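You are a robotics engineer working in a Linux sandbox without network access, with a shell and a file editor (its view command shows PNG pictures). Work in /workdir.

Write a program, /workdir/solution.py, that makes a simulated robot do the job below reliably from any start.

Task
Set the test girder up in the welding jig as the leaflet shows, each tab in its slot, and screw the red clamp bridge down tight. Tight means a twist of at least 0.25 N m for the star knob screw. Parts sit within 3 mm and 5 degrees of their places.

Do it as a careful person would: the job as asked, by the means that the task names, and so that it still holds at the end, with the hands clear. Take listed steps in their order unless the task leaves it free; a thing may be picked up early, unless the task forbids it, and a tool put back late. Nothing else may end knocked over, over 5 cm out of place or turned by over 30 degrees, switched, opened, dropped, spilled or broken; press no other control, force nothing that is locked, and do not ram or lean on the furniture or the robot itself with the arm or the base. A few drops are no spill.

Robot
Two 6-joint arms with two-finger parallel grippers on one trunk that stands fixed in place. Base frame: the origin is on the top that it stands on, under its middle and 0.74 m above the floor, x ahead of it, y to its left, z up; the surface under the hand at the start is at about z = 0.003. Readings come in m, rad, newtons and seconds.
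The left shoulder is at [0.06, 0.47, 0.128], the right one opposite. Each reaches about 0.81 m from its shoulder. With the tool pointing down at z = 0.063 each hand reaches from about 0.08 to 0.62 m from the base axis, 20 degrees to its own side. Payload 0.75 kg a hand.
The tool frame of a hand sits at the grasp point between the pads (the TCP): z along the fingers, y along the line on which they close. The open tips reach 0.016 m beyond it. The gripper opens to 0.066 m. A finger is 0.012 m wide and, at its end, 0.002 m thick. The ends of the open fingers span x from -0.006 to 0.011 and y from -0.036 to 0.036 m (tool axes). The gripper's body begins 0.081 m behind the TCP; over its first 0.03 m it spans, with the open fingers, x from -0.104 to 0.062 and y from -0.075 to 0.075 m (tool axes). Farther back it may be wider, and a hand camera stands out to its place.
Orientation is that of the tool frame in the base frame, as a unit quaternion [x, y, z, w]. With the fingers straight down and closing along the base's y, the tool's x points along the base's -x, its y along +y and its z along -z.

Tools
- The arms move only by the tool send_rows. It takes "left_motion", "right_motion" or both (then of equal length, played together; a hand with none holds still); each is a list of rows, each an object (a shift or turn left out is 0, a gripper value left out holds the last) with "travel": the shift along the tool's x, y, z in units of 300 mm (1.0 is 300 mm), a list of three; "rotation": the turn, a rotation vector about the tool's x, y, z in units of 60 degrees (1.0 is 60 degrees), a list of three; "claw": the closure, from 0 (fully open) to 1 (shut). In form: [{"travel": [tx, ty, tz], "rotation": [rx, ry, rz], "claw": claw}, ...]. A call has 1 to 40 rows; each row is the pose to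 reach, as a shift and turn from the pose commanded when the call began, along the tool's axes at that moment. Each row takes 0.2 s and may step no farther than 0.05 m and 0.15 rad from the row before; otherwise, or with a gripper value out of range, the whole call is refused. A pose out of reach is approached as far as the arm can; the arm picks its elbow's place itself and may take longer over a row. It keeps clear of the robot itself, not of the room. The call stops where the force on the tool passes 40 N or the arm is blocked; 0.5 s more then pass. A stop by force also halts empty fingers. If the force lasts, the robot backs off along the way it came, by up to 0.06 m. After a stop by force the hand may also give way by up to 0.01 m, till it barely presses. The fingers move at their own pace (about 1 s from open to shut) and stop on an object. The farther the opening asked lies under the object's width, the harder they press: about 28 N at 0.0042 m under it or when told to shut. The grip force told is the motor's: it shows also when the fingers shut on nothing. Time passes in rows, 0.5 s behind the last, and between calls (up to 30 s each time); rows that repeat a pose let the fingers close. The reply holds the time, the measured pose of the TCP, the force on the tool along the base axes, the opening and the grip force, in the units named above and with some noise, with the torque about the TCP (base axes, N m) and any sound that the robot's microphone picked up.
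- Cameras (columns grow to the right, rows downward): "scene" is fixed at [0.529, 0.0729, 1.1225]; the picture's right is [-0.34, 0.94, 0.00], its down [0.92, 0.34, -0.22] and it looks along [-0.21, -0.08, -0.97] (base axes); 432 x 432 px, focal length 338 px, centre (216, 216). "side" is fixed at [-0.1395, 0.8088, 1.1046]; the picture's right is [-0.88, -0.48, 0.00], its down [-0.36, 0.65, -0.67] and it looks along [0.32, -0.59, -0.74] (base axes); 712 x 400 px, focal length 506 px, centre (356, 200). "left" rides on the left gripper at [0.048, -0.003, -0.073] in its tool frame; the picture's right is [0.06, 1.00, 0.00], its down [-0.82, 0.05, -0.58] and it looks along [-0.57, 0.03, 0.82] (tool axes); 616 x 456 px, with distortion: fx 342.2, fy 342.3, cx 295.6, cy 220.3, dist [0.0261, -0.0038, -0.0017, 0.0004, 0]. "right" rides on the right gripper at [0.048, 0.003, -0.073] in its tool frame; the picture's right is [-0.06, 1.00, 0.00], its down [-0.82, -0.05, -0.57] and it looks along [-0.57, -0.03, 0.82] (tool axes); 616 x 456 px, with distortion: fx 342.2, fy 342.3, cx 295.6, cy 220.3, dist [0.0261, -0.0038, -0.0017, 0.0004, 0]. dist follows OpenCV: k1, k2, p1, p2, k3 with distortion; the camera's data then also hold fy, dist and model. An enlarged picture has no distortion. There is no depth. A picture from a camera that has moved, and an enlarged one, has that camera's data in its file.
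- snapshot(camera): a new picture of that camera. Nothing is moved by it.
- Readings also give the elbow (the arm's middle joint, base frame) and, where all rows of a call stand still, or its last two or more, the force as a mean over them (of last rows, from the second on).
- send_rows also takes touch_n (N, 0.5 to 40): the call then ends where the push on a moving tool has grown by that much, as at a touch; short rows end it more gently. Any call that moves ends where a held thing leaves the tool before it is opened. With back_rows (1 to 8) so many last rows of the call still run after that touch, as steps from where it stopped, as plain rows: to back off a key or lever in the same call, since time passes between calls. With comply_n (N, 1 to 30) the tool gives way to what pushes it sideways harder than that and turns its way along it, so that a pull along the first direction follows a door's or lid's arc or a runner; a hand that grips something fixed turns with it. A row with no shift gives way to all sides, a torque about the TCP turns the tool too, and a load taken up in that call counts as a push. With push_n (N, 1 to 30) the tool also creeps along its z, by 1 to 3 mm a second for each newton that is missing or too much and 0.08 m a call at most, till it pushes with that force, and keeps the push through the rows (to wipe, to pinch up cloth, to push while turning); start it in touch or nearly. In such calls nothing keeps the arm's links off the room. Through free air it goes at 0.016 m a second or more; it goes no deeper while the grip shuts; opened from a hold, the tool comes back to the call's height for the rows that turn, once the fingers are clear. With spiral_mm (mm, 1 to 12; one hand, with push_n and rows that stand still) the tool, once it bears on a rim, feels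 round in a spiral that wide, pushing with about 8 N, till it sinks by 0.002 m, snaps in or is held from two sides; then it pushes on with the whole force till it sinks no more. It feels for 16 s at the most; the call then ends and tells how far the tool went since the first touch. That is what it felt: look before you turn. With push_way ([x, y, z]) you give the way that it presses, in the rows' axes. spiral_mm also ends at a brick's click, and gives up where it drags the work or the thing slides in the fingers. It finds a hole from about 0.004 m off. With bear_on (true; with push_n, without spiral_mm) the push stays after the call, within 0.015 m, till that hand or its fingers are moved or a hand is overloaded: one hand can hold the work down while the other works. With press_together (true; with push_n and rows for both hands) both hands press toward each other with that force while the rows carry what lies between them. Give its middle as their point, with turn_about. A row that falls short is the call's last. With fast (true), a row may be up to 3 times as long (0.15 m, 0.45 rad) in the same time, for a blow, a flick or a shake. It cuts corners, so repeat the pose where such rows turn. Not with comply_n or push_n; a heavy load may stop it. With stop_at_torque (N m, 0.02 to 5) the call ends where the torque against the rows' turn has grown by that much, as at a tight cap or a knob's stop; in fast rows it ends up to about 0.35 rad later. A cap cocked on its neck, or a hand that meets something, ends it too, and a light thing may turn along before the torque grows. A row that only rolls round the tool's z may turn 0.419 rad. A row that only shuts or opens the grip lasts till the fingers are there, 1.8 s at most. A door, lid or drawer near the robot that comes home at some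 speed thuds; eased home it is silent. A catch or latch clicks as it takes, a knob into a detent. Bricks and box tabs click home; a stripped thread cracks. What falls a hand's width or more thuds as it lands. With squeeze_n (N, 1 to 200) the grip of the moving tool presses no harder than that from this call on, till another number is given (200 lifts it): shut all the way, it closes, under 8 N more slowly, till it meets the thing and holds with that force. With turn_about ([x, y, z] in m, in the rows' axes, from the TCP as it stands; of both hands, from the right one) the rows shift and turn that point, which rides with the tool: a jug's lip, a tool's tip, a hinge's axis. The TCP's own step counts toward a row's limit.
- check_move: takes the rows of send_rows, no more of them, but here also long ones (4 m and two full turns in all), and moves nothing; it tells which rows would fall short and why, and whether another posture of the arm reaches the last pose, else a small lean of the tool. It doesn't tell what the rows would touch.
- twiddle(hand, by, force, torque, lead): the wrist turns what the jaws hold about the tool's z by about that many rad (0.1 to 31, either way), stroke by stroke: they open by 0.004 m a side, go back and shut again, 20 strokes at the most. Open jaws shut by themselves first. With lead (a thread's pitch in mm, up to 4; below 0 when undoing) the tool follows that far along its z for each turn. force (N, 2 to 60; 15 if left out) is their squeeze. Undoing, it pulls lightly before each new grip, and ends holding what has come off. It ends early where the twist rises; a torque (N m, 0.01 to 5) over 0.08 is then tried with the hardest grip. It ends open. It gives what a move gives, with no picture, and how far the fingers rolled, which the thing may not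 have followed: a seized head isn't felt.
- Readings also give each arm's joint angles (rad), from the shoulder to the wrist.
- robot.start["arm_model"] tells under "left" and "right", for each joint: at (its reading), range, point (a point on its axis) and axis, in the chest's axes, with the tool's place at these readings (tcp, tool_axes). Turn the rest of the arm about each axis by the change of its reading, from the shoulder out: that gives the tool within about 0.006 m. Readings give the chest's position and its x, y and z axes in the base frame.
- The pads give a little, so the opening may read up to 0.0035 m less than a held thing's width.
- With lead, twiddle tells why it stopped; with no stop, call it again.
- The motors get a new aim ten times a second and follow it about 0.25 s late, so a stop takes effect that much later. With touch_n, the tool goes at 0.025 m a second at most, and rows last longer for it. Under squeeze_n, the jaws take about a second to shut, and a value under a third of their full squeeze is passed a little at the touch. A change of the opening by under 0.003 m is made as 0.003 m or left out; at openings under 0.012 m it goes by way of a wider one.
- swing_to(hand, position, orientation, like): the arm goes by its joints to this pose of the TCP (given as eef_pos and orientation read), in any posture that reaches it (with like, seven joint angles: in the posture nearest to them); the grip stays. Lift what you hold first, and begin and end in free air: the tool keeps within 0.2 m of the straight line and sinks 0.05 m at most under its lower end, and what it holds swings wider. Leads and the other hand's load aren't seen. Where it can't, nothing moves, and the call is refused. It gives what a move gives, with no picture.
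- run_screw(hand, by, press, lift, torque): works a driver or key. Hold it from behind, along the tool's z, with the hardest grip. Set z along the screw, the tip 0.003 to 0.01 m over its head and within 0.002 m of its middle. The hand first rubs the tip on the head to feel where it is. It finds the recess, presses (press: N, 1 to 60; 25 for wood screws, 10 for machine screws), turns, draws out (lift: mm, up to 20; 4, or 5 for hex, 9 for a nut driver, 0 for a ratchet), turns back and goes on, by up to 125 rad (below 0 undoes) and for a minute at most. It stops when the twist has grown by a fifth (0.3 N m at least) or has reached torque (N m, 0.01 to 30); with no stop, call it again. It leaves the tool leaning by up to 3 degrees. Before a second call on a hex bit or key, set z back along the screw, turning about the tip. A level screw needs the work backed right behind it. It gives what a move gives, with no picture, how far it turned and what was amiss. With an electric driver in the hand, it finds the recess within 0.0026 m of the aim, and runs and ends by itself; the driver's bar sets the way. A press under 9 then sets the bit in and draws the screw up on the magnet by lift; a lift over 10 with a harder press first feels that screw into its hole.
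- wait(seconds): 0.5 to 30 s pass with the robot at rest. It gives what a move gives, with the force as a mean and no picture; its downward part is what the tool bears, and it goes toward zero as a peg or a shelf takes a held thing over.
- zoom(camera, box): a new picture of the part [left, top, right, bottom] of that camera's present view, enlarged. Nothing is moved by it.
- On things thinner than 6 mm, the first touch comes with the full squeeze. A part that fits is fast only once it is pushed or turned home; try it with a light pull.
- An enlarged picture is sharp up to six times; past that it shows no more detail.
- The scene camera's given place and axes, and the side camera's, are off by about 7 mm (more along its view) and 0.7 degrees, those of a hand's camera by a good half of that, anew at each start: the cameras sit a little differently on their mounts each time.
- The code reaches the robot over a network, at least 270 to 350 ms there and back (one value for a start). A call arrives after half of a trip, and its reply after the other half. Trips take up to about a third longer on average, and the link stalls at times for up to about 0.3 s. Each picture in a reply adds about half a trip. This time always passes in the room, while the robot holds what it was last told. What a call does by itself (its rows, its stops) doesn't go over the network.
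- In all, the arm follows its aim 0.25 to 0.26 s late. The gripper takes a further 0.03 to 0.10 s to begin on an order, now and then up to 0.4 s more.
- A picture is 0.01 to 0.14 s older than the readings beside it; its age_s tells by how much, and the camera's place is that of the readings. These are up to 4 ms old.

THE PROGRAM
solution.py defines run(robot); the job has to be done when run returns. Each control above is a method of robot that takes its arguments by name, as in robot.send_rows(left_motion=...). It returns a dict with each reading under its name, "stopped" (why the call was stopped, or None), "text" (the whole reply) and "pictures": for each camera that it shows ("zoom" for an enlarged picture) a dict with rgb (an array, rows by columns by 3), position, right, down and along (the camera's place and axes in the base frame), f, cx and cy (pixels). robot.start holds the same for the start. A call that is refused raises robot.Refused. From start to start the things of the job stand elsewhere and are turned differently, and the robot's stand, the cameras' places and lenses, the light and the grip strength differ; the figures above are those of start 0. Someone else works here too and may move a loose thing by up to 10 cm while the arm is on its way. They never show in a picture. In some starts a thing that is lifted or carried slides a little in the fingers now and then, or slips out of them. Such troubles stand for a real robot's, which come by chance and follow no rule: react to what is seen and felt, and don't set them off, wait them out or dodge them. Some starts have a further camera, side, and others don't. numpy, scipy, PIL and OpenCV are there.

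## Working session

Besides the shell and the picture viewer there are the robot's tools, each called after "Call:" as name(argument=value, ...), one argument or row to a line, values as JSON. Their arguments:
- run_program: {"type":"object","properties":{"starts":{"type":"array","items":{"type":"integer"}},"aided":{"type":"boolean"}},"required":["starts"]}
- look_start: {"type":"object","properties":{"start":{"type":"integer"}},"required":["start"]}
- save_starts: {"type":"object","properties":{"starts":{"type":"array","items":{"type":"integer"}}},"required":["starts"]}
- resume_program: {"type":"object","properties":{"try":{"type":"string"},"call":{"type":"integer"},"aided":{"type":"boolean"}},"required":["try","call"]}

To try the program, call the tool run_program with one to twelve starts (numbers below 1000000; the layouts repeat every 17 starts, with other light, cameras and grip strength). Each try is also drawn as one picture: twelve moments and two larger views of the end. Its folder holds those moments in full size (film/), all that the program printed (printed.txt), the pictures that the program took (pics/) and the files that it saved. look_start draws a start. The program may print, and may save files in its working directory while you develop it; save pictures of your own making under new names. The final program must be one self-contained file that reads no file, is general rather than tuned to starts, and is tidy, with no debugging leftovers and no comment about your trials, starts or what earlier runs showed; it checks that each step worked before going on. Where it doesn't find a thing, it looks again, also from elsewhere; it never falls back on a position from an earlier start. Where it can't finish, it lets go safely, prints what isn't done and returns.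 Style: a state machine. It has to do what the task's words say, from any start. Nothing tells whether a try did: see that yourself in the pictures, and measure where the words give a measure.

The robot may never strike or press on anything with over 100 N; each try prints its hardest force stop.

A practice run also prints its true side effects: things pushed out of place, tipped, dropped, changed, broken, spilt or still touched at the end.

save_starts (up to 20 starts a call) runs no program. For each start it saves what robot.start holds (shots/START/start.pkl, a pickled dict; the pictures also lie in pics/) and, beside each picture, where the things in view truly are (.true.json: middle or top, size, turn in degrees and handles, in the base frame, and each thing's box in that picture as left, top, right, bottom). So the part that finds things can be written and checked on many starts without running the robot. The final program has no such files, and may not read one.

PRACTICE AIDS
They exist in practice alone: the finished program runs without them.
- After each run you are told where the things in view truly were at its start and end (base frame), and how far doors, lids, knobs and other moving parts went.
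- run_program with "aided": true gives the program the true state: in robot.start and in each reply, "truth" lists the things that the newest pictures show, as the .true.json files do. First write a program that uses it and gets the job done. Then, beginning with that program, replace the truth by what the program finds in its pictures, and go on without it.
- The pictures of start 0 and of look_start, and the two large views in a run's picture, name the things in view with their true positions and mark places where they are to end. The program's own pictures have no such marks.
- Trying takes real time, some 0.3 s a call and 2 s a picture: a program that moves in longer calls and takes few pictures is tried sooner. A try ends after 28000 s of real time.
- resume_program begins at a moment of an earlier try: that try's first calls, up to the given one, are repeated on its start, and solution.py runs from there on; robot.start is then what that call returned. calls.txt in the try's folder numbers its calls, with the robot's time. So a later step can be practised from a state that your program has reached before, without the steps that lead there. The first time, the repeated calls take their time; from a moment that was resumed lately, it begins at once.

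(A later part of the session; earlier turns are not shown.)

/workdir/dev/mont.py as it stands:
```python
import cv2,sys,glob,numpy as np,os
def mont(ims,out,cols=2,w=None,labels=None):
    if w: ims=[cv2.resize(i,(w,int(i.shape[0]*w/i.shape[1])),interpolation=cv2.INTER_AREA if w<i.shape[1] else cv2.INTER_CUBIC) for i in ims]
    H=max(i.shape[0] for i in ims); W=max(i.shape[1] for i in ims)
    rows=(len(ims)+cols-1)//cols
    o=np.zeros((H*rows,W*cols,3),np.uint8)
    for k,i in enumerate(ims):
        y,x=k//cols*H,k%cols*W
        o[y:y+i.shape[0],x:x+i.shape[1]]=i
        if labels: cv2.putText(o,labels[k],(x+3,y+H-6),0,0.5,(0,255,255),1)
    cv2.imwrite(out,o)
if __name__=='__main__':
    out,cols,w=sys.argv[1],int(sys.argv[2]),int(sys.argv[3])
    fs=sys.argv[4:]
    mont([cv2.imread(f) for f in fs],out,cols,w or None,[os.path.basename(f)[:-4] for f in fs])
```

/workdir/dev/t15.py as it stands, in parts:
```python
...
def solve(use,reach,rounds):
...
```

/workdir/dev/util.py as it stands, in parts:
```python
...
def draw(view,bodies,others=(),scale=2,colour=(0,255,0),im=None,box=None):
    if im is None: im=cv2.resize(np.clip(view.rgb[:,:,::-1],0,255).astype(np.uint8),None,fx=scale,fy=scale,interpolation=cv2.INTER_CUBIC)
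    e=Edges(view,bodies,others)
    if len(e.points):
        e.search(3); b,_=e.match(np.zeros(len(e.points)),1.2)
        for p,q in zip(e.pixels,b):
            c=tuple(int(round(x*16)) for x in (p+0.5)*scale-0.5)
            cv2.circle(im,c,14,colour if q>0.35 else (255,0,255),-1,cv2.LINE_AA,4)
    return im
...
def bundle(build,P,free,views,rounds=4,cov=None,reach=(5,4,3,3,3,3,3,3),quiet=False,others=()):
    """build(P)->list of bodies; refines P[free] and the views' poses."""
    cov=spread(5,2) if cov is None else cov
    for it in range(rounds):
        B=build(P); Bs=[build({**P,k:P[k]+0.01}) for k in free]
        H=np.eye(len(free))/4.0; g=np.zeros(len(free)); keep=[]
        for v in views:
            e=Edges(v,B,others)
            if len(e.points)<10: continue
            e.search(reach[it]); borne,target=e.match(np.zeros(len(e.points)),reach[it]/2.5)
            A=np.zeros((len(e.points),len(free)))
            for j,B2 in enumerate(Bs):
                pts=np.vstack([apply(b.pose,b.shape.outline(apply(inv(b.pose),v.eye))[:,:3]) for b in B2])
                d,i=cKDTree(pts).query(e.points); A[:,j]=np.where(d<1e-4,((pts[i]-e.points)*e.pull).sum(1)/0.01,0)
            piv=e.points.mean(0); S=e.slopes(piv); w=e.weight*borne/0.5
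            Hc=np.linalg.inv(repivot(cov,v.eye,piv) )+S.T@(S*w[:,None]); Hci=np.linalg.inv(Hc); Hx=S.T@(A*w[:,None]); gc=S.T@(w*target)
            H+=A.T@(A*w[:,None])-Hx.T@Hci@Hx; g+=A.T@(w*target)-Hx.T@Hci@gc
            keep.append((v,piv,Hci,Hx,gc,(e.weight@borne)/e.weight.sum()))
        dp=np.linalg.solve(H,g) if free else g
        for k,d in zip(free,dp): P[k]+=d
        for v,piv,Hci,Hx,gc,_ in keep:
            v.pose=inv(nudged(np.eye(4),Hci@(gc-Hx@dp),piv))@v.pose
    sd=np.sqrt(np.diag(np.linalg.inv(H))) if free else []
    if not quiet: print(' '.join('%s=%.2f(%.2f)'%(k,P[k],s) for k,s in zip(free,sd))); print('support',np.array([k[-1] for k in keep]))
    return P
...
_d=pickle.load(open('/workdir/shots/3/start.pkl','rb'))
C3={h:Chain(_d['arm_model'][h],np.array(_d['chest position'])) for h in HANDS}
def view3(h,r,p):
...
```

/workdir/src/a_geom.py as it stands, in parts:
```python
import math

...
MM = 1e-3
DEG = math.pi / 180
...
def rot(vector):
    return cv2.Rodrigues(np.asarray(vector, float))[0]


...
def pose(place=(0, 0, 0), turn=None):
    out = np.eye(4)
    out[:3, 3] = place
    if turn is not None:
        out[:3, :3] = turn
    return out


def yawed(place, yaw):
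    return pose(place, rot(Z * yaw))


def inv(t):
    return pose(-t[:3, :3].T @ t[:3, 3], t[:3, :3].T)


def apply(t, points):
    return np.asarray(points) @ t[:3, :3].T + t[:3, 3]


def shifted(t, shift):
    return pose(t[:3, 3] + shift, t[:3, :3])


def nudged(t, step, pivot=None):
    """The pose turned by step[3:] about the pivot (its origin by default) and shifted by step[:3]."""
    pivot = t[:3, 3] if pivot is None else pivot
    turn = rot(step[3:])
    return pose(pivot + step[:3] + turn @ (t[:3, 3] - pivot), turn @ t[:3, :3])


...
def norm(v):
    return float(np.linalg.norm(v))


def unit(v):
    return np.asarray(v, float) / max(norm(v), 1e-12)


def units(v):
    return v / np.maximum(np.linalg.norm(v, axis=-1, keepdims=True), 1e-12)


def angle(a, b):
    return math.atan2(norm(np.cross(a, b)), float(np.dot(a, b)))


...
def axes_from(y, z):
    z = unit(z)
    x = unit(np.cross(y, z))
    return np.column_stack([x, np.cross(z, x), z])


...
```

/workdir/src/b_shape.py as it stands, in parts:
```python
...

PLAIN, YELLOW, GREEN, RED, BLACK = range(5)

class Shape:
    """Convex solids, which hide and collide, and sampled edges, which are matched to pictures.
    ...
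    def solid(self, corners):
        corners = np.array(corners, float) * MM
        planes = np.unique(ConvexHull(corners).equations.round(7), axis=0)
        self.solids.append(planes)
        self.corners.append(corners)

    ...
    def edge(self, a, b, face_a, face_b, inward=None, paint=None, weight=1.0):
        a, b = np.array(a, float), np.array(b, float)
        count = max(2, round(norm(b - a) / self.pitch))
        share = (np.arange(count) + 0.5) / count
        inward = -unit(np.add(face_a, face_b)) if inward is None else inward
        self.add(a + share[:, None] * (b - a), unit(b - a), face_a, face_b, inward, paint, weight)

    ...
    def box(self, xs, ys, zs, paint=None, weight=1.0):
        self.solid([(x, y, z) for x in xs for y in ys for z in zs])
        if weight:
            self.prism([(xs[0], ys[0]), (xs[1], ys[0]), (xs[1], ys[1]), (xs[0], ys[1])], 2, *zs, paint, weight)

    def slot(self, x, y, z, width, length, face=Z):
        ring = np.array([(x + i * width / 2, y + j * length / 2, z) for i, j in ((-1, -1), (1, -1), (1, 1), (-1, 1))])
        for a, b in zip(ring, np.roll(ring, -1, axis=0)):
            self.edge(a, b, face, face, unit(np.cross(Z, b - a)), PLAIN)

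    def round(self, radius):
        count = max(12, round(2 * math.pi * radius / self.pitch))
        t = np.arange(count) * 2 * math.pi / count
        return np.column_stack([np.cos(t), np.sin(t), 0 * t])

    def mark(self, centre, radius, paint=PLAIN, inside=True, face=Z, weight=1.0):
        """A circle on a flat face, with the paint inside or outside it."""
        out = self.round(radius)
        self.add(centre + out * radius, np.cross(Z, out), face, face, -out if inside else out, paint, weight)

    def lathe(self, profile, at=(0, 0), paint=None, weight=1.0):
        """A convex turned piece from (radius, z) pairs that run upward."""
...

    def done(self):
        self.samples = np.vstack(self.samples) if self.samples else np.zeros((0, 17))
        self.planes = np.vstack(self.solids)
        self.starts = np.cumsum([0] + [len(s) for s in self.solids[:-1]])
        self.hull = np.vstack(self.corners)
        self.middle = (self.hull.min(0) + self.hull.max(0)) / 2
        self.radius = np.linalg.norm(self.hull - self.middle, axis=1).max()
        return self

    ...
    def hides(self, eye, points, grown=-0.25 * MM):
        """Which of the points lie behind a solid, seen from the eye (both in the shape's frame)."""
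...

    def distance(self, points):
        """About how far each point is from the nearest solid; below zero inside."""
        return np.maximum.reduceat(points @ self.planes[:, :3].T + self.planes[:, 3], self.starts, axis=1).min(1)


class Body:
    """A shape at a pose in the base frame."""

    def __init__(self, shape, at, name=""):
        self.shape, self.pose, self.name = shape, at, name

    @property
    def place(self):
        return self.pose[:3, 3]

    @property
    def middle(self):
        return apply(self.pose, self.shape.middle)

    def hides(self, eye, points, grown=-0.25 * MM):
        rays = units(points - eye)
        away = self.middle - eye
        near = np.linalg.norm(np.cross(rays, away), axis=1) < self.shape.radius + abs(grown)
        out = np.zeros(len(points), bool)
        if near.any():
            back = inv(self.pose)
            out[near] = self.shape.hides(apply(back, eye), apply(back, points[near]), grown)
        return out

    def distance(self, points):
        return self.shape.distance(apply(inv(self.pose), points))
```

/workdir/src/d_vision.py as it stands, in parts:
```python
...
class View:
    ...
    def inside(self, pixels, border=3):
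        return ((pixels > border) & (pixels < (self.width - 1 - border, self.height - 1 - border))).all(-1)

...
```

View /workdir/dev/m1.png

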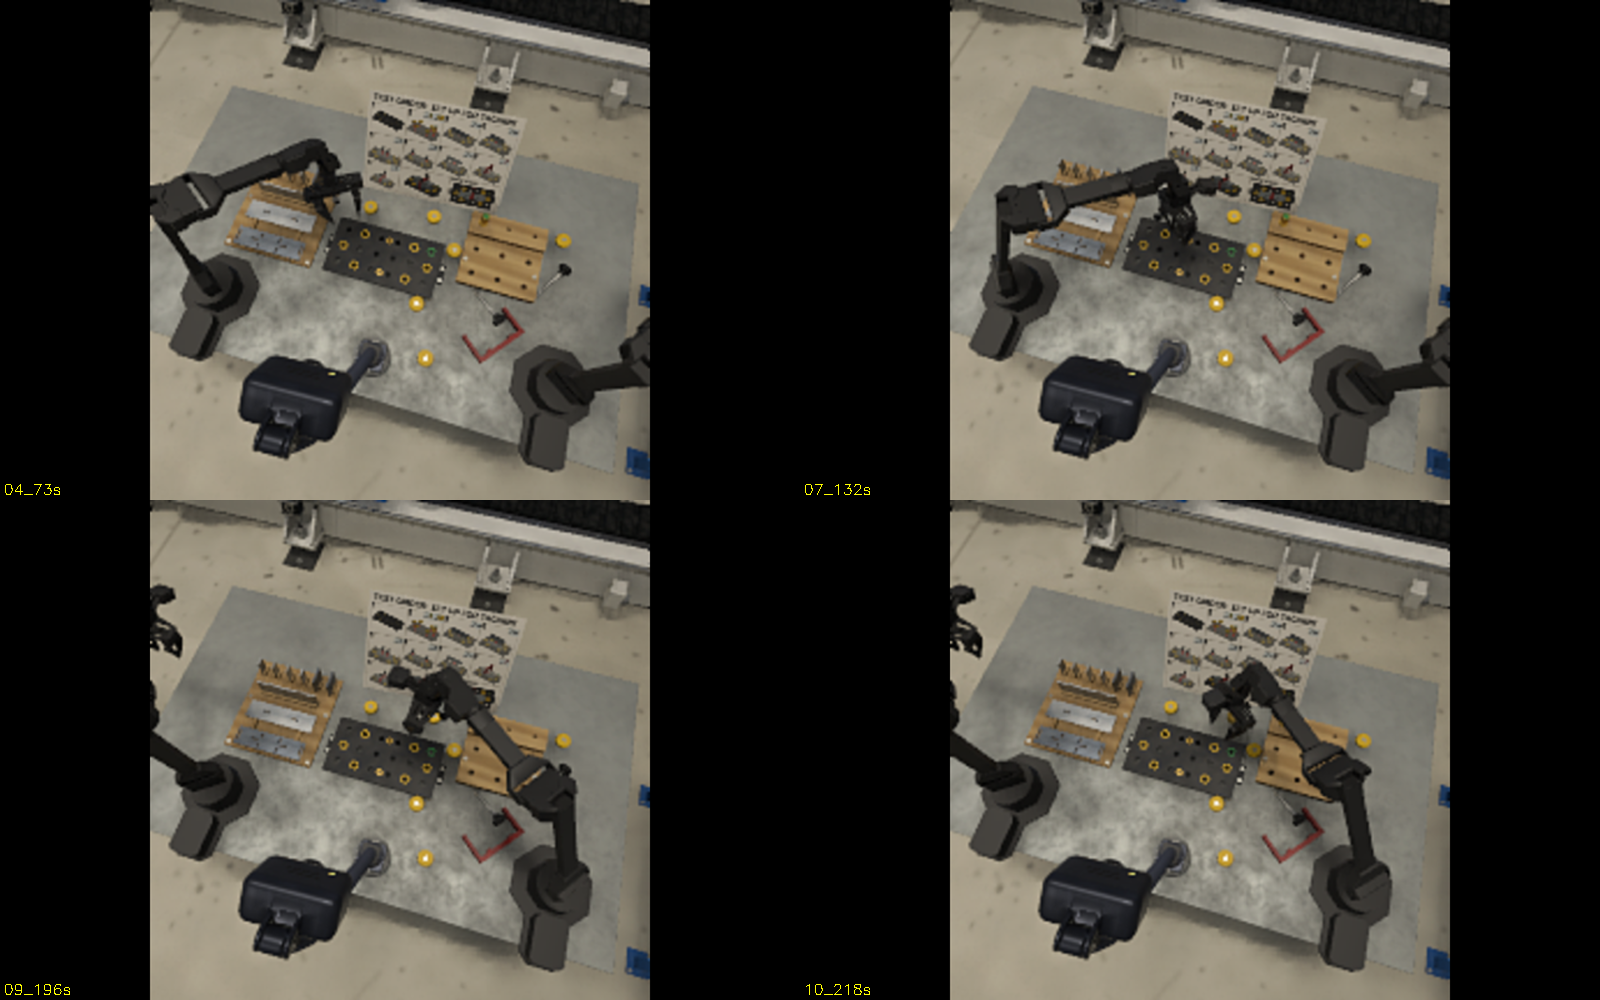

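```bash
cd /workdir; python - <<'E'
import re
s=open('src/b_shape.py').read()
s=s.replace('''PLAIN, YELLOW, GREEN, RED, BLACK = range(5)''','''PLAIN, YELLOW, GREEN, RED, BLACK, WOOD = range(6)''')
s=s.replace('''    def done(self):
        self.samples = np.vstack(self.samples) if self.samples else np.zeros((0, 17))
''','''    def done(self, grain=5):
        """Finish the shape; `cloud` covers its solids with points about a grain apart."""
        cloud = []
        for corners in self.corners:
            for a, b, c in corners[ConvexHull(corners).simplices]:
                n = int(max(norm(b - a), norm(c - b), norm(a - c)) / (grain * MM)) + 1
                i, j = np.tril_indices(n + 1)
                cloud.append(a + np.outer(i - j, b - a) / n + np.outer(j, c - a) / n)
        cloud = np.vstack(cloud)
        thinned = cloud[np.unique(np.rint(cloud / (grain * MM)), axis=0, return_index=True)[1]]
        self.cloud = np.vstack([thinned] + self.corners)
        self.samples = np.vstack(self.samples) if self.samples else np.zeros((0, 17))
''')
s=s.replace('''        self.middle = (self.hull.min(0) + self.hull.max(0)) / 2
''','''        self.middle = (self.hull.min(0) + self.hull.max(0)) / 2
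        self.half = np.ptp(self.hull, axis=0) / 2
''')
s=s.replace('''    def distance(self, points):
        """About how far each point is from the nearest solid; below zero inside."""
        return np.maximum.reduceat(points @ self.planes[:, :3].T + self.planes[:, 3], self.starts, axis=1).min(1)
''','''    def distance(self, points, most):
        """About how far the nearest of the points is from a solid, up to `most`; below zero inside."""
        points = points[(np.abs(points - self.middle) < self.half + most).all(1)]
        if not len(points):
            return most
        beyond = points @ self.planes[:, :3].T + self.planes[:, 3]
        return min(most, float(np.maximum.reduceat(beyond, self.starts, axis=1).min()))
''')
s=s[:s.index('    def distance(self, points):\n        return self.shape.distance')]
s+='''    @property
    def bottom(self):
        return float((self.shape.hull @ self.pose[2, :3]).min() + self.pose[2, 3])

    def distance(self, other, most):
        """About how far the two bodies are apart, up to `most`."""
        if norm(self.middle - other.middle) > self.shape.radius + other.shape.radius + most:
            return most
        across = inv(self.pose) @ other.pose
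        if (np.abs(apply(across, other.shape.middle) - self.shape.middle)
                > self.shape.half + np.abs(across[:3, :3]) @ other.shape.half + most).any():
            return most
        small, large = sorted((self, other), key=lambda body: body.shape.radius)
        across = inv(large.pose) @ small.pose
        most = large.shape.distance(apply(across, small.shape.cloud), most)
        return small.shape.distance(apply(inv(across), large.shape.cloud), most)


def room(movers, obstacles, most):
    """The least distance of some bodies from the obstacles and from the table, up to `most`."""
    places = np.array([body.middle for body in obstacles]).reshape(-1, 3)
    sizes = np.array([body.shape.radius for body in obstacles])
    for mover in movers:
        most = min(most, mover.bottom)
        for i in np.flatnonzero(np.linalg.norm(places - mover.middle, axis=1) < sizes + mover.shape.radius + most):
            most = mover.distance(obstacles[i], most)
    return most
'''
open('src/b_shape.py','w').write(s)
E
cat > src/c_models.py <<'E'
from b_shape import *  # dev

# ---------------------------------------------------------------- the fixtures and the robot

JIG_TOP = 30 * MM
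DISC_HOLES = [(0, 125), (50, 75), (-50, 75), (50, -75), (-50, -75), (0, -125)]
STUD_HOLE = (50, -125)
INSERTS = [(50, 0), (-50, 0)]
JIG_HOLES = [(x, y) for x in (-50, 0, 50) for y in range(-125, 126, 50)]
BLOCK_HOLES = [(x, y, 26) for x in (-151.7, -76.7) for y in (0, -75, -150)] + [(0, 0, 46)]
SCREW_HOLES = [(0, -75, 46), (0, -150, 46)]


def at(x=0, y=0, z=0, turn=None):
    """A pose from a place in millimetres."""
    return pose(np.array([x, y, z], float) * MM, turn)


def jig_shape():
    s = Shape()
    s.box((-85, 85), (-160, 160), (-30, 0), weight=0)
    s.box((-30, 30), (-178, 178), (-30, -20), weight=0)
    s.slot(0, 0, 0, 170, 320)
    for hole in JIG_HOLES:
        paint = YELLOW if hole in DISC_HOLES else GREEN if hole == STUD_HOLE else PLAIN
        if paint:
            s.mark((*hole, 0.2), 13.05, paint)
            s.mark((*hole, 0.2), 8.1, paint, False)
        else:
            s.mark((*hole, 0), 7.85, weight=0.5)
    for hole in INSERTS:
        s.mark((*hole, 0.2), 9.05, YELLOW)
        s.mark((*hole, 0.2), 5, YELLOW, False)
    return s.done(8)


def rack_shape():
    s = Shape(PLAIN, 4)
    s.box((-37, 263), (-138, 138), (0, 4.5), WOOD, 1.5)
    for side in (-1, 1):
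        s.box((-31, 120), sorted((side * 64.5, side * 76)), (4.5, 20), weight=0.3)
        s.box(sorted((159 + side * 3, 159 + side * 8.8)), (-91.6, 91.6), (4.5, 14.2), weight=0.3)
        for y in range(-113, 113, 45):
            wider = 0.5 * (y < -50)
            s.box((212.3, 239.7), sorted((y + side * (3 + wider), y + side * (8.7 + wider))), (4.5, 20), weight=0.3)
        for x in (-25, 133):
            s.mark((x, side * 126, 5.5), 6.4, WOOD, False, weight=2)
    return s.done(8)


def block_shape():
    s = Shape(WOOD, 4)
    s.box((-185.5, -37.8), (-186.7, 36.7), (0, 26))
    s.box((-37.8, 32), (-186.7, 36.7), (0, 46))
    for hole in BLOCK_HOLES[:-1]:
        s.mark(hole, 8.3, weight=2)
    for hole in SCREW_HOLES:
        s.mark(hole, 5.2, weight=2)
    for y in (24.7, -174.6):
        s.mark((-113.7, y, 26.5), 6.3, WOOD, False)
    return s.done(8)


def leaflet_shape():
    """The tent card, with the middle of its front foot as the origin."""
    s = Shape(PLAIN, 6)
    up = unit((157, 0, 252))
    face = np.cross(up, Y)
    s.solid([up * h + Y * y for h in (0, 304) for y in (-213, 213)] + [(200, y, 0) for y in (-213, 213)])
    for across, high, paint in (((-213, 213), (0, 304), PLAIN), ((-191, -65), (16, 82), BLACK)):
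        ring = [Y * across[i] + up * high[j] for i, j in ((0, 0), (0, 1), (1, 1), (1, 0))]
        for a, b in zip(ring, ring[1:] + ring[:1]):
            s.edge(a, b, face, face, unit(np.cross(face, b - a)), paint, 3.0 if paint else 1.0)
    return s.done(25)


def boxes(*spans, grain=15):
    s = Shape()
    for span in spans:
        s.box(*span, weight=0)
    return s.done(grain)


def columns(*profiles):
    s = Shape()
    for profile in profiles:
        s.lathe(profile, weight=0)
    return s.done(20)


def finger_shape(side):
    """One finger, with the origin on its pad."""
    s = Shape(BLACK, 1.5)
    flip, face = np.array([1, side, 1]), unit((1, 0, -1))
    for a, b, inward in (((-0.96, -0.09, 15.82), (7, -0.05, 15.82), (0, 0, -1)),
                         ((-0.96, -0.09, 15.82), (-17.89, 4.68, -30), (1, 1, 0)),
                         ((8.92, 1.64, 15.82), (15.09, 15.04, -15), (-1, -1, 0))):
        s.edge(a * flip, b * flip, face, face, inward * flip)
    cuts = [((-1, 8.9), (0, 1.7), 15.8), ((-12.4, 15.1), (3.1, 15), -15), ((-24, 22), (5, 36), -81)]
    for pair in zip(cuts, cuts[1:]):
        s.solid([(x, side * y, z) for xs, ys, z in pair for x in xs for y in ys])
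    return s.done(4)


JIG, RACK, BLOCK, LEAFLET = jig_shape(), rack_shape(), block_shape(), leaflet_shape()
FINGERS = {side: finger_shape(side) for side in (-1, 1)}
PALM = boxes(((-30, 62), (-75, 75), (-111, -81)), ((-104, -30), (-35, 35), (-140, -81)),
             ((34, 66), (-22, 22), (-100, -74)), ((-45, 45), (-42, 42), (-225, -111)), grain=12)
FOREARM = boxes(((-30, 30), (-35, 35), (100, 300)), ((-42, 42), (-52, 52), (-40, 100)))
UPPER_ARM = boxes(((-65, 35), (-55, 55), (0, 330)))
ARM_BASE = columns([(108, 0), (108, 22)], [(72, 22), (72, 150)])
POLE = columns([(58, 0), (58, 60)], [(36, 60), (36, 650)])


# ---------------------------------------------------------------- the parts

class Grip:
    """A way to hold a part: the tool's pose in the part's frame, the width between the pads and a cost."""

    def __init__(self, tool, width, cost):
        self.tool, self.width, self.cost = tool, width, cost


class Kind:
    """A sort of part.

    `twins` map it onto itself, `rests` are the ways it can lie on a level top (a tilt, and the turn after which
    it looks the same), and `spot` is a point in its main colour.
    """

    def __init__(self, name, shape, spot, twins, rests):
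        self.name, self.shape, self.spot = name, shape, np.array(spot) * MM
        self.twins, self.round, self.grips = twins, len(twins) > 8, []
        self.rests = []
        for tilt, period in rests:
            place = -tilt @ self.spot
            place[2] = -(shape.hull @ tilt[2]).min()
            self.rests.append((pose(place, tilt), period * DEG))

    def hold(self, tips, closing, reaching, width, leans=(0,), cost=0.0, sunk=0.0):
        """Add grips with the fingertips down to the point `tips`, or `sunk` past it, leaning by so many degrees."""
        for sign in (1,) if self.round else (1, -1):
            for lean in sorted({side * lean for lean in leans for side in (1, -1)}):
                turn = axes_from(np.multiply(closing, sign), reaching) @ rot(Y * lean * DEG)
                place = np.array(tips, float) - turn @ (4, 0, 15.8 - sunk)
                if not sunk:
                    place -= unit(reaching) * 5 * abs(math.sin(lean * DEG))
                self.grips.append(Grip(at(*place, turn), width * MM, cost + (lean / 50) ** 2))
        return self


ROUND = [yawed((0, 0, 0), k * 15 * DEG) for k in range(24)]
TWOFOLD = [np.eye(4), yawed((0, 0, 0), math.pi)]
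UPRIGHT = np.eye(3)
LEANS = (0, 10, 20, 30, 40, 50, 60)


def reversible(height):
    """The twins of a plate that is the same upside down."""
    return TWOFOLD + [twin @ at(z=height, turn=rot(Y * math.pi)) for twin in TWOFOLD]


def tipped(axis, degrees):
    return rot(axis * degrees * DEG)


def disc_kind():
    s = Shape(YELLOW, 2)
    s.lathe([(20.6, 0), (21.4, 0.8), (21.4, 10.7), (18.4, 14)])
    s.lathe([(6, -20), (7.5, -18.5), (7.5, 0)], paint=PLAIN)
    s.mark((0, 0, 14), 5.85, YELLOW, False)
    rests = [(UPRIGHT, 0), (tipped(Y, 54), 360), (tipped(Y, 90), 360), (tipped(Y, 180), 0)]
    kind = Kind("stop disc", s.done(), (0, 0, 7), ROUND, rests)
    kind.hold((0, 0, 2.2), Y, -Z, 42.8, LEANS)
    return kind.hold((0, 0, 6), Y, -Z, 42.8, (75, 90, 110, 130, 150, 180), 1, sunk=4)


def stud_kind():
    s = Shape(YELLOW, 2)
    s.lathe([(6, -20), (7.5, -18.5), (7.5, 0)])
    s.lathe([(13, 0), (13, 6)])
    s.lathe([(7.9, 6), (7.9, 26)])
    s.lathe([(11.9, 26), (11.9, 42), (9.9, 44)])
    s.mark((0, 0, 44), 7.85, GREEN)
    rests = [(UPRIGHT, 0), (tipped(Y, 92), 360), (tipped(Y, 180), 0)]
    kind = Kind("brass stud", s.done(), (0, 0, 34), ROUND, rests)
    return kind.hold((0, 0, 34), Y, -Z, 23.8, LEANS + (75, 90, 110, 130, 150, 180), sunk=5)


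def flange_kind(name, slots):
    s = Shape()
    s.box((-28, 28), (-103, 103), (0, 6))
    for x, y, width, length in slots:
        s.slot(x, y, 6, width, length)
        s.slot(x, y, 0, width, length, -Z)
    kind = Kind(name, s.done(), (0, 0, 3), reversible(6), [(UPRIGHT, 180)])
    return kind.hold((0, 0, 0.7), X, -Z, 56, (0,)).hold((0, 0, 0.2), X, -Z, 56, LEANS[1:5])


def plate_shape(width, height, thick, tabs, tab, both_ends=False):
    """An upright plate across y, with the origin in the middle of the edge that it stands on."""
    s = Shape(PLAIN, 2)
    s.box((-width / 2, width / 2), (-thick / 2, thick / 2), (0, height))
    for x in tabs:
        for span in [(-5.5, 0)] + [(height, height + 5.5)] * both_ends:
            s.box((x - tab / 2, x + tab / 2), (-thick / 2, thick / 2), span, weight=0.5)
    return s.done()


def web_kind():
    shape = plate_shape(185, 60, 5, (-45, 45), 20, True)
    kind = Kind("web", shape, (0, 0, 30), reversible(60), [(UPRIGHT, 180), (tipped(X, 90), 180)])
    kind.hold((0, 0, 42), Y, -Z, 5, LEANS[:5])
    return kind.hold((0, -2, 30), Z, Y, 60, (0,), 2)


def small_plate_kind(name, width, height, thick, tab):
    shape = plate_shape(width, height, thick, (0,), tab)
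    kind = Kind(name, shape, (0, 0, height / 2), TWOFOLD, [(UPRIGHT, 180), (tipped(X, 90), 360)])
    kind.hold((0, 0, height - 16), Y, -Z, thick, LEANS[:5], 0.3 * (width > 40))
    kind.hold((0, 0, height - 16), X, -Z, width, LEANS[:6], 0.5 * (width < 40))
    for side in (-1, 1):
        kind.hold((0, side * (thick / 2 - 0.5), height - 22), X, Y * side, width, (0, 30, 45), 2)
    return kind


def bridge_kind():
    s = Shape(RED)
    s.box((-74, 74), (-12, 12), (72, 85))
    for side in (-1, 1):
        s.box(sorted((side * 64, side * 74)), (-12, 12), (0, 72))
        s.box(sorted((side * 28.7, side * 41)), (-12, 12), (67, 72), weight=0.5)
        s.mark((side * 50, 0, 85), 5.5, RED, False)
        s.mark((side * 50, 0, 72), 5.5, RED, False, -Z)
    rests = [(UPRIGHT, 180), (tipped(X, 90), 360), (tipped(X, 180), 180)]
    kind = Kind("clamp bridge", s.done(), (0, 0, 78.5), TWOFOLD, rests)
    kind.hold((0, 0, 74.5), Y, -Z, 24, LEANS)
    kind.hold((0, 0, 78.5), Y, -Z, 24, (75, 180), 2, sunk=4)
    kind.hold((0, 0, 78.5), Z, Y, 13, (0, 20, 40), 2, sunk=8)
    kind.hold((20, 0, 74.5), Y, -Z, 24, LEANS, 2)
    return kind.hold((69, 0, 56), X, -Z, 10, (40, 50, 60, 75, 90, 110, 135), 4, sunk=8)


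def screw_kind():
    s = Shape(BLACK, 2)
    s.lathe([(3.8, -96), (4.75, -95), (4.75, 0)], paint=PLAIN, weight=1.5)
    s.lathe([(10, 0), (10, 12)])
    s.lathe([(17.5, 12), (19, 13.5), (19, 25.5), (17, 28)], weight=0.5)
    rests = [(tipped(Y, 82.4), 360), (tipped(Y, 180), 0)]
    kind = Kind("star knob screw", s.done(), (0, 0, 20), ROUND, rests)
    kind.hold((0, 0, 20), Y, -Z, 38, (0, 20, 30, 40, 50, 60, 70, 82), sunk=7)
    return kind.hold((0, 0, -20), Y, -Z, 9.5, (70, 82, 95, 110, 130), 2, sunk=4)


WEB_SLOTS = [(0, side * 45, 5.5, 20.7) for side in (-1, 1)]
END_SLOTS = [(0, side * 96, 30.8, 6.6) for side in (-1, 1)]
STIFFENER_SLOTS = [(x, y, 12.6, 5.5) for x in (15.5, -15.5) for y in (-28, 28)]

DISC, STUD, WEB, BRIDGE, SCREW = disc_kind(), stud_kind(), web_kind(), bridge_kind(), screw_kind()
BOTTOM_FLANGE = flange_kind("bottom flange", WEB_SLOTS + END_SLOTS + STIFFENER_SLOTS)
TOP_FLANGE = flange_kind("top flange", WEB_SLOTS)
STIFFENER = small_plate_kind("stiffener", 24, 59, 5, 12)
END_PLATE = small_plate_kind("end plate", 56, 60, 6, 30)

ALONG = tipped(Z, 90)
RACK_PLACES = ([(BOTTOM_FLANGE, at(0, 0, 20)), (TOP_FLANGE, at(89.5, 0, 20)), (WEB, at(159, 0, 10, ALONG))]
               + [(END_PLATE if y < -50 else STIFFENER, at(226, y, 10)) for y in range(-113, 113, 45)])
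E
python - <<'E'
import sys,time; sys.path.insert(0,'/workdir/src'); t=time.time()
from c_models import *
print(time.time()-t)
for n,s in dict(JIG=JIG,RACK=RACK,BLOCK=BLOCK,LEAF=LEAFLET,F=FINGERS[1],PALM=PALM,FORE=FOREARM,UP=UPPER_ARM,POLE=POLE).items(): print(n,len(s.cloud),len(s.planes),len(s.samples))
for k in (DISC,STUD,WEB,BRIDGE,SCREW,BOTTOM_FLANGE,STIFFENER,END_PLATE): print(k.name,len(k.shape.cloud),len(k.shape.planes),len(k.shape.samples),len(k.grips))
E
```

```text
0.5190472602844238
JIG 2797 12 1055
RACK 3131 102 2016
BLOCK 2136 12 862
LEAF 672 5 308
F 729 12 61
PALM 890 24 0
FORE 547 12 0
UP 722 6 0
POLE 625 28 0
stop disc 314 64 342 25
brass stud 357 80 329 25
web 573 30 736 20
clamp bridge 858 30 832 98
star knob screw 492 78 332 25
bottom flange 1126 6 736 18
stiffener 90 12 220 60
end plate 423 12 328 60
```

```bash
cd /workdir; cat > src/d_vision.py <<'E'
from c_models import *  # dev

# ---------------------------------------------------------------- pictures


def tint(paint, rgb):
    """How strongly colours show a paint; only differences and thresholds have a meaning."""
    r, g, b = np.moveaxis(np.asarray(rgb, np.float32), -1, 0)
    top = np.maximum(np.maximum(r, g), b) + 20
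    if paint == YELLOW:
        return (np.minimum(r, g) - b) / top
    if paint == GREEN:
        return (g - np.maximum(r, b)) / top * 1.5
    if paint == RED:
        return (r - np.maximum(g, b)) / top
    if paint == WOOD:
        return (r - b) / top
    return -0.4 * np.log(top)


def painted(paint, rgb):
    """Where a picture may show a paint."""
    if paint == PLAIN:
        return np.ones(rgb.shape[:2], bool)
    shade = tint(paint, rgb)
    return shade > np.percentile(shade[::4, ::4], 25) + {YELLOW: 0.22, GREEN: 0.2, BLACK: 0.25}.get(paint, 0.17)


def contrast(change):
    grey = change.mean(-1, keepdims=True)
    return np.sqrt(grey[..., 0] ** 2 + 3 * ((change - grey) ** 2).mean(-1))


class View:
    """One picture with its camera; `pose` is the best guess of where that camera was."""

    def __init__(self, picture):
        self.rgb = picture["rgb"].astype(np.float32)
        self.height, self.width = self.rgb.shape[:2]
        self.focal = np.array([picture["f"], picture.get("fy", picture["f"])])
        self.centre = np.array([picture["cx"], picture["cy"]]) - 0.5
        self.dist = np.array(picture.get("dist", np.zeros(5)), float)
        self.given = pose(picture["position"], axes_from(picture["down"], picture["along"]))
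        self.pose = self.given
        self.smooth = cv2.GaussianBlur(self.rgb, (0, 0), 0.6)
        self.blind = []

    @property
    def eye(self):
        return self.pose[:3, 3]

    def project(self, points):
        p = apply(inv(self.pose), points)
        depth = p[..., 2]
        x, y = np.moveaxis(np.clip(p[..., :2] / np.maximum(depth, 1e-4)[..., None], -2, 2), -1, 0)
        k1, k2, p1, p2, k3 = self.dist
        r2 = x * x + y * y
        gain = 1 + r2 * (k1 + r2 * (k2 + r2 * k3))
        bent = np.stack([x * gain + 2 * p1 * x * y + p2 * (r2 + 2 * x * x),
                         y * gain + p1 * (r2 + 2 * y * y) + 2 * p2 * x * y], -1)
        return np.where(depth[..., None] > 0.01, bent * self.focal + self.centre, -1e4)

    def on_level(self, pixels, z):
        flat = (np.reshape(pixels, (-1, 1, 2)) - self.centre) / self.focal
        flat = cv2.undistortPoints(flat.astype(float), np.eye(3), self.dist)[:, 0]
        rays = np.column_stack([flat, np.ones(len(flat))]) @ self.pose[:3, :3].T
        return self.eye + rays * ((z - self.eye[2]) / np.minimum(rays[:, 2], -1e-3))[:, None]

    def inside(self, pixels, border=3):
        return ((pixels > border) & (pixels < (self.width - 1 - border, self.height - 1 - border))).all(-1)

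    def colours(self, pixels):
        grid = np.atleast_2d(pixels[..., 0]).astype(np.float32), np.atleast_2d(pixels[..., 1]).astype(np.float32)
        out = cv2.remap(self.smooth, *grid, cv2.INTER_LINEAR, borderMode=cv2.BORDER_REPLICATE)
        return out.reshape(pixels.shape[:-1] + (3,))

    def sees(self, points, others=()):
        """Which points are in the picture and not hidden."""
        seen = self.inside(self.project(points))
        for bodies, grown in ((self.blind, 1.5 * MM), (others, -0.25 * MM)):
            for body in bodies:
                seen[seen] = ~body.hides(self.eye, points[seen], grown)
        return seen


def mosaic(whole, tiles, factor):
    """One sharp view from a picture and enlarged parts of it."""
    lens = np.array([[whole["f"], 0, whole["cx"]], [0, whole.get("fy", whole["f"]), whole["cy"]], [0, 0, 1]])
    flat = cv2.undistort(whole["rgb"], lens, np.array(whole.get("dist", np.zeros(5)), float))
    rgb = cv2.resize(flat, None, fx=factor, fy=factor, interpolation=cv2.INTER_CUBIC).astype(np.float32)
    for tile in tiles:
        scale = whole["f"] * factor / tile["f"]
        shift = np.array([whole["cx"], whole["cy"]]) * factor - 0.5 - (np.array([tile["cx"], tile["cy"]]) - 0.5) * scale
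        layers = np.dstack([tile["rgb"], np.ones(tile["rgb"].shape[:2])]).astype(np.float32)
        layers = cv2.warpAffine(layers, np.column_stack([np.eye(2) * scale, shift]), rgb.shape[1::-1])
        covered = layers[..., 3] > 0.9
        patch = layers[covered][:, :3] / layers[covered][:, 3:]
        rgb[covered] = patch * np.median((rgb[covered][::7] + 1) / (patch[::7] + 1), axis=0)
    return View(dict(whole, rgb=rgb, f=lens[0, 0] * factor, fy=lens[1, 1] * factor, cx=whole["cx"] * factor,
                     cy=whole["cy"] * factor, dist=np.zeros(5)))


def edge_rows(view, bodies):
    """Edge samples that face the camera: point, tangent, inward, paint, weight, body, pitch."""
    rows = []
    for index, body in enumerate(bodies):
        s = body.shape.outline(apply(inv(body.pose), view.eye))
        turn = body.pose[:3, :3].T
        rows.append(np.column_stack([apply(body.pose, s[:, :3]), s[:, 3:6] @ turn, s[:, 6:9] @ turn, s[:, 9:],
                                     np.full(len(s), index), np.full(len(s), body.shape.pitch * MM)]))
    return np.vstack(rows)


def drawn(view, rows):
    """Where edge samples lie in a picture, their inward normals there and their weights."""
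    pixels, ahead, within = view.project(rows[:, :3] + np.stack([0 * rows[:, 3:6], rows[:, 3:6], rows[:, 6:9]]) * 1e-5)
    along = (ahead - pixels) / 1e-5
    normal = units(along)[:, ::-1] * (1, -1)
    normal *= np.where(((within - pixels) * normal).sum(1) < 0, -1, 1)[:, None]
    return pixels, normal, rows[:, 10] * np.clip(np.linalg.norm(along, axis=1) * rows[:, 12], 0.3, 6) / 6


class Edges:
    """The visible edge samples of some bodies, and the pictures' steps of colour near each of them."""

    def __init__(self, views, bodies, others):
        parts = []
        for number, view in enumerate(views):
            rows = edge_rows(view, bodies)
            rows = rows[view.sees(rows[:, :3], list(bodies) + list(others))]
            pixels, normal, weight = drawn(view, rows)
            pull = ((view.project(rows[:, :3] + np.eye(3)[:, None] * 1e-5) - pixels) * normal).sum(2).T / 1e-5
            parts.append((rows, pixels, normal, weight, pull, np.full(len(rows), number)))
        rows, self.pixels, self.normal, self.weight, self.pull, self.source = map(np.concatenate, zip(*parts))
        self.views, self.points, self.paint, self.owner = views, rows[:, :3], rows[:, 9], rows[:, 11]

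    def slopes(self, pivot):
        """How far each sample moves across its edge, in pixels, for a nudge about the pivot."""
        return np.hstack([self.pull, np.cross(self.points - pivot, self.pull)])

    def search(self, reach):
        """Find the strongest steps within `reach` pixels: their offsets and how well each suits its edge."""
        steps = np.arange(-reach - 3, reach + 3.01, 0.5 if reach < 8 else 1.0)
        stride = steps[1] - steps[0]
        line = self.pixels[:, None] + steps[:, None] * self.normal[:, None]
        along = self.normal[:, None, ::-1] * (1, -1)
        strips, inside = np.zeros((3, *line.shape[:2], 3), np.float32), np.zeros(line.shape[:2], bool)
        for number in set(self.source):
            rows, view = self.source == number, self.views[number]
            strips[:, rows] = [view.colours(line[rows] + k * along[rows]) for k in (-1.5, 0, 1.5)]
            inside[rows] = view.inside(line[rows], 1)
        profile = strips.mean(0)
        k = round(1 / stride)
        across = contrast(np.roll(profile, -k, 1) - np.roll(profile, k, 1)) / 2
        lengthwise = contrast(strips[2] - strips[0]) / 3
        before, after = np.roll(across, 1, 1), np.roll(across, -1, 1)
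        level = 1.5 + 0.03 * profile.mean(2)
        clean = np.maximum(across - 1.5 * lengthwise, 0) ** 2
        quality = clean / (clean + level ** 2) * (0.7 + 0.3 * clean / (clean + 16 * level ** 2))
        quality *= (across >= before) & (across > after) & (np.abs(steps) <= reach) & inside
        for paint in set(self.paint) - {PLAIN}:
            rows = self.paint == paint
            shade = tint(paint, profile[rows])
            rise = np.roll(shade, -2 * k, 1) - np.roll(shade, 2 * k, 1)
            quality[rows] *= np.clip(0.1 + rise / 0.15, 0.1, 1)
        best = np.argsort(-quality, axis=1)[:, :4 + reach // 5]
        fine = 0.5 * (before - after) / np.minimum(before - 2 * across + after, -1e-6)
        self.offset = np.take_along_axis(steps + np.clip(fine, -0.5, 0.5) * stride, best, 1)
        self.quality = np.take_along_axis(quality, best, 1)

    def match(self, moved, blur):
        """For samples moved across their edges: how well each is borne out, and the offset it is drawn to."""
        fit = self.quality * np.exp(-0.5 * ((self.offset - moved[:, None]) / blur) ** 2)
        best = fit.argmax(1)[:, None]
        return np.take_along_axis(fit, best, 1)[:, 0], np.take_along_axis(self.offset, best, 1)[:, 0]

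    def table(self, rows, reach, blur):
        grid = np.arange(-reach, reach + 1)
        fit = self.quality[rows, :, None] * np.exp(-0.5 * ((self.offset[rows, :, None] - grid) / blur) ** 2)
        return np.pad(fit.max(1) * self.weight[rows, None], ((0, 0), (1, 1))).astype(np.float32)


class Fit:
    """The nudge about `pivot` that lays some bodies on pictures, its covariance and its support (0 to 1)."""

    def __init__(self, pivot, cov):
        self.pivot, self.cov, self.step = pivot, cov, np.zeros(6)
        self.support = self.amount = self.strain = 0.0

    def moved(self, at):
        return nudged(at, self.step, self.pivot)

    def unmoved(self, at):
        return inv(self.moved(np.eye(4))) @ at


def spread(shift, turn, axes=np.eye(3)):
    """A covariance of nudges from standard deviations in mm and degrees along the given axes."""
    both = np.kron(np.eye(2), axes)
    return both @ np.diag(np.r_[np.ones(3) * shift * MM, np.ones(3) * turn * DEG] ** 2) @ both.T


def repivot(cov, old, new):
    carry = np.eye(6)
    carry[:3, 3:] = np.cross(np.eye(3), new - old).T
    return carry @ cov @ carry.T


def align(views, bodies, others, pivot, cov):
    """Nudge the bodies, as one and within the covariance, until their edges lie on those of the views."""
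    fit = Fit(pivot, cov)
    root = np.linalg.cholesky(cov + np.eye(6) * 1e-14)
    guess = np.zeros(6)
    for stage, blurs in enumerate([(2.5, 2, 1.5, 1.2, 1), (1.5, 1.2, 1, 1), (1, 0.8, 0.8, 0.8)]):
        edges = Edges(views, [Body(b.shape, fit.moved(b.pose)) for b in bodies], others)
        if len(edges.points) < 8:
            return Fit(pivot, cov)
        slopes = edges.slopes(pivot + fit.step[:3]) @ root
        if stage == 0:
            reach = int(np.clip(2.7 * np.percentile(np.linalg.norm(slopes, axis=1), 80), 4, 40))
            edges.search(reach)
            starts = coarse_starts(edges, slopes, reach)
        else:
            edges.search(7 - 2 * stage)
            starts = [guess]
        _, guess, firmness, borne = max((refine(edges, slopes, guess, s, blurs) for s in starts), key=lambda t: t[0])
        fit.step = root @ guess
    fit.cov = root @ np.linalg.inv(firmness) @ root.T
    fit.amount = float(edges.weight @ borne)
    fit.support = fit.amount / edges.weight.sum()
    fit.strain = norm(guess)
    return fit


def coarse_starts(edges, slopes, reach):
    """The most promising nudges, in units of their standard deviations, out of many random ones."""
    rng = np.random.default_rng(0)
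    rows = rng.permutation(len(slopes))[:350]
    slopes = slopes[rows].astype(np.float32)
    pool = np.vstack([np.zeros(6), rng.normal(size=(300 if reach < 7 else 2500, 6))])
    scale = len(edges.weight) / len(rows)
    for blur, width, keep in ((max(1.5, reach / 7), 0.3, 25), (max(1.3, reach / 14), 0.12, 12), (1.3, 0, 6)):
        table = edges.table(rows, reach, blur)
        cells = np.clip(np.rint(pool.astype(np.float32) @ slopes.T).astype(int) + reach + 1, 0, 2 * reach + 2)
        score = scale * table[np.arange(len(rows)), cells].sum(1) - 0.5 * (pool ** 2).sum(1)
        kept = []
        for i in np.argsort(-score)[:200]:
            if len(kept) < keep and (np.abs(cells[kept] - cells[i]).mean(1) > 0.7 * blur).all():
                kept.append(i)
        pool = pool[kept]
        if width:
            pool = np.vstack([pool, np.repeat(pool, 40, 0) + rng.normal(size=(40 * len(pool), 6)) * width])
    return list(pool)


def refine(edges, slopes, base, guess, blurs):
    for blur in blurs:
        borne, target = edges.match(slopes @ (guess - base), blur)
        weight = edges.weight * borne / 0.7 ** 2
        firmness = np.eye(6) + slopes.T @ (slopes * weight[:, None])
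        guess = np.linalg.solve(firmness, slopes.T @ (weight * (target + slopes @ base)))
    borne, _ = edges.match(slopes @ (guess - base), 1.2)
    return edges.weight @ borne - 0.5 * guess @ guess, guess, firmness, borne


# ---------------------------------------------------------------- finding things anywhere in a picture

class Chart:
    """For each paint and each of 16 directions, a coarse map of how well the picture shows such an edge."""

    RIM = 160

    def __init__(self, view, shrink):
        self.shrink = min(1.0, shrink)
        small = cv2.resize(view.rgb, None, fx=self.shrink, fy=self.shrink, interpolation=cv2.INTER_AREA)
        self.rgb = cv2.GaussianBlur(small, (0, 0), 0.6)

    def cells(self, pixels):
        return np.rint((pixels + 0.5) * self.shrink - 0.5).astype(int)

    def layers(self, paint):
        if paint == PLAIN:
            down, right = np.gradient(self.rgb, axis=(0, 1))
            strongest = (down ** 2 + right ** 2).argmax(2)[..., None]
            down, right = (np.take_along_axis(part, strongest, 2)[..., 0] for part in (down, right))
            level = 2.5 + 0.04 * self.rgb.mean(2)
        else:
            down, right = np.gradient(tint(paint, self.rgb))
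            level = 0.04
        size = np.hypot(down, right) + 1e-9
        strength = size ** 2 / (size ** 2 + level ** 2) * 255
        out = []
        for way in np.arange(16) * math.pi / 8:
            facing = (right * math.cos(way) + down * math.sin(way)) / size
            layer = (strength * (facing if paint == PLAIN else np.maximum(facing, 0)) ** 8).astype(np.uint8)
            out.append(np.pad(cv2.GaussianBlur(layer, (0, 0), 0.7), self.RIM))
        return out


def hunt(view, shape, spot, rests, centre, radius, others, paint=None, levels=(0.0,), most=12):
    """The likeliest poses of a shape that lies within the radius of a place, the best first."""
    step = float(np.clip(shape.radius / 38, 2 * MM, 4.5 * MM))
    distance = norm(view.eye - centre)
    chart = Chart(view, distance / view.focal[0] / step)
    paints = sorted(set(shape.samples[:, 15]) | {PLAIN} | {flank[4] for flank in shape.flanks})
    maps = np.array([chart.layers(p) for p in paints])
    strides = np.array(maps.strides)
    allowed = cv2.dilate(painted(shape.paint if paint is None else paint, chart.rgb).astype(np.uint8), np.ones((3, 3)))
    pixels = (np.argwhere(allowed)[:, ::-1] + 0.5) / chart.shrink - 0.5
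    found = []
    for (rest, period), level in itertools.product(rests if len(pixels) else (), levels):
        places = view.on_level(pixels, level + apply(rest, spot)[2])
        places = places[np.linalg.norm((places - centre)[:, :2], axis=1) < radius]
        places = places[view.sees(places, others)]
        patches = np.unique(np.floor(places[:, :2] / (distance / 9)), axis=0, return_inverse=True)[1].ravel()
        for patch in range(patches.max() + 1 if len(places) else 0):
            group = places[patches == patch]
            middle = group.mean(0)
            cells = (chart.cells(view.project(group)) + chart.RIM) @ strides[:1:-1]
            for yaw in np.arange(0, max(period, 1e-3), min(20 * DEG, 2.2 * step / shape.radius)):
                body = Body(shape, yawed((middle[0], middle[1], level), yaw) @ rest)
                rows = edge_rows(view, [body])
                rows = rows[::len(rows) // 90 + 1]
                rows = rows[~body.hides(view.eye, rows[:, :3])]
                where, normal, weight = drawn(view, rows)
                reach = np.rint((where - view.project(middle)) * chart.shrink).clip(1 - chart.RIM, chart.RIM - 1)
                way = np.rint(np.arctan2(normal[:, 1], normal[:, 0]) * 8 / math.pi) % 16
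                offsets = np.column_stack([np.searchsorted(paints, rows[:, 9]), way, reach[:, ::-1]]) @ strides
                score = maps.ravel()[cells[:, None] + offsets.astype(int)] @ (weight / weight.sum() / 255)
                for _ in range(2):
                    best = score.argmax()
                    found.append((score[best], shifted(body.pose, group[best] - middle)))
                    score[np.linalg.norm(group - group[best], axis=1) < 25 * MM] = 0
    kept = []
    for score, guess in sorted(found, key=lambda entry: -entry[0]):
        if len(kept) == most or score < 0.1:
            break
        place = apply(guess, spot)
        near = [k for k in kept if norm((apply(k, spot) - place)[:2]) < max(20 * MM, shape.radius / 5)]
        if len(near) < 3 and all(np.abs(k[:3, :3] - guess[:3, :3]).max() > 0.3 for k in near):
            kept.append(guess)
    return kept


def ring_pairs(view, jig=None):
    """The jig's coloured rings in its own frame and their pixels, by their pattern; a rough pose narrows the search."""
    model = np.array(DISC_HOLES + INSERTS + [STUD_HOLE]) @ (1, 1j) * MM
    pixels, green = [], []
    for paint in (YELLOW, GREEN):
        outlines, _ = cv2.findContours(painted(paint, view.smooth).astype(np.uint8), cv2.RETR_EXTERNAL,
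                                       cv2.CHAIN_APPROX_NONE)
        for outline in outlines:
            outline = outline[:, 0].astype(float)
            size = np.ptp(view.on_level(outline, JIG_TOP)[:, :2], axis=0)
            if size.min() > 11 * MM and size.max() < 36 * MM:
                pixels.append((outline.min(0) + outline.max(0)) / 2)
                green.append(paint == GREEN)
    if len(pixels) < 5:
        return None
    pixels = np.array(pixels)
    seen = view.on_level(pixels, JIG_TOP)[:, :2] @ (1, 1j)
    unlike = np.array(green) != (np.arange(9) == 8)[:, None]
    best = (0, None)
    for a, b in itertools.combinations(range(9), 2):
        turn = (seen[None] - seen[:, None]) / (model[b] - model[a])
        fair = (np.abs(np.abs(turn) - 1) < (0.06 if jig is None else 0.25)) & ~unlike[a][:, None] & ~unlike[b]
        if jig is not None:
            fair &= np.abs(np.angle(turn / (jig[0, 0] + 1j * jig[1, 0]))) < 40 * DEG
        for i, j in np.argwhere(fair):
            miss = np.abs((seen[i] + turn[i, j] * (model - model[a]))[:, None] - seen) + unlike
            score = np.exp(-(miss.min(1) / ((5 if jig is None else 12) * MM)) ** 2)
            if score.sum() > best[0]:
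                best = (score.sum(), score > 0.1, miss.argmin(1))
    if best[0] < 5:
        return None
    _, good, match = best
    return np.column_stack([model.real, model.imag, np.zeros(9)])[good], pixels[match[good]]


def fit_points(view, points, pixels, pivot, cov):
    """The nudge, within the covariance, that lays points on their pixels."""
    fit = Fit(pivot, cov)

    def miss(step):
        return (view.project(apply(nudged(np.eye(4), step, pivot), points)) - pixels).ravel() / 1.5

    for _ in range(8):
        error = miss(fit.step)
        slopes = np.column_stack([(miss(fit.step + 1e-6 * axis) - error) / 1e-6 for axis in np.eye(6)])
        fit.cov = np.linalg.inv(np.linalg.inv(cov) + slopes.T @ slopes)
        fit.step = fit.cov @ slopes.T @ (slopes @ fit.step - error)
    return fit
E
sed -i 's/^import math$/import itertools\nimport math/' src/a_geom.py
python - <<'E'
import sys; sys.path[:0]=['/workdir/src']
s=open('/workdir/dev/util.py').read()
s=s.replace("e=Edges(view,bodies,others)","e=Edges([view],bodies,others)").replace("e=Edges(v,B,others)","e=Edges([v],B,others)")
open('/workdir/dev/util.py','w').write(s)
E
python - <<'E'
import json,glob
for n in (0,3):
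    f=glob.glob(f'/workdir/shots/{n}/**/*scene*.true.json',recursive=True); print(f); d=json.load(open(f[0])); print(json.dumps(d)[:900])
import os; print(sorted(os.listdir('/workdir/shots')))
E
```

```text
['/workdir/shots/0/pics/000_scene.true.json']
{"time_s": 0.0, "things": [{"name": "dark bottom flange", "centre": [0.226, 0.335, 0.023], "size": [0.206, 0.056, 0.006], "yaw": -90.0, "tilt": 0, "foot_top_z": [0.02, 0.026], "box": [310, 226, 353, 253]}, {"name": "bright top flange", "centre": [0.316, 0.335, 0.023], "size": [0.206, 0.056, 0.006], "yaw": -90.0, "tilt": 0, "foot_top_z": [0.02, 0.026], "box": [286, 242, 346, 280]}, {"name": "long web plate", "centre": [0.385, 0.335, 0.04], "size": [0.185, 0.005, 0.071], "yaw": -90.0, "tilt": 0, "foot_top_z": [0.005, 0.076], "box": [278, 269, 340, 292]}, {"name": "narrow stiffener", "centre": [0.452, 0.447, 0.037], "size": [0.005, 0.024, 0.065], "yaw": -90.0, "tilt": 0, "foot_top_z": [0.005, 0.069], "box": [332, 310, 341, 319]}, {"name": "narrow stiffener", "centre": [0.452, 0.402, 0.037], "size": [0.005, 0.024, 0.065], "yaw": -90.0, "tilt": 0, "foot_top_z": [0.005, 0.069], "box": [318, 30
['/workdir/shots/3/pics/000_scene.true.json']
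{"time_s": 0.0, "things": [{"name": "dark bottom flange", "centre": [0.226, 0.385, 0.023], "size": [0.206, 0.056, 0.006], "yaw": -90.0, "tilt": 0, "foot_top_z": [0.02, 0.026], "box": [72, 195, 135, 226]}, {"name": "bright top flange", "centre": [0.316, 0.385, 0.023], "size": [0.206, 0.056, 0.006], "yaw": -90.0, "tilt": 0, "foot_top_z": [0.02, 0.026], "box": [83, 172, 144, 202]}, {"name": "long web plate", "centre": [0.385, 0.385, 0.04], "size": [0.185, 0.005, 0.071], "yaw": -90.0, "tilt": 0, "foot_top_z": [0.005, 0.076], "box": [92, 156, 146, 179]}, {"name": "narrow stiffener", "centre": [0.452, 0.497, 0.037], "size": [0.005, 0.024, 0.065], "yaw": -90.0, "tilt": 0, "foot_top_z": [0.005, 0.069]}, {"name": "narrow stiffener", "centre": [0.452, 0.452, 0.037], "size": [0.005, 0.024, 0.065], "yaw": -90.0, "tilt": 0, "foot_top_z": [0.005, 0.069], "box": [105, 139, 112, 154]}, {"name": "narrow 
['0', '1', '10', '11', '12', '13', '14', '15', '16', '2', '3', '4', '5', '6', '7', '8', '9']
```

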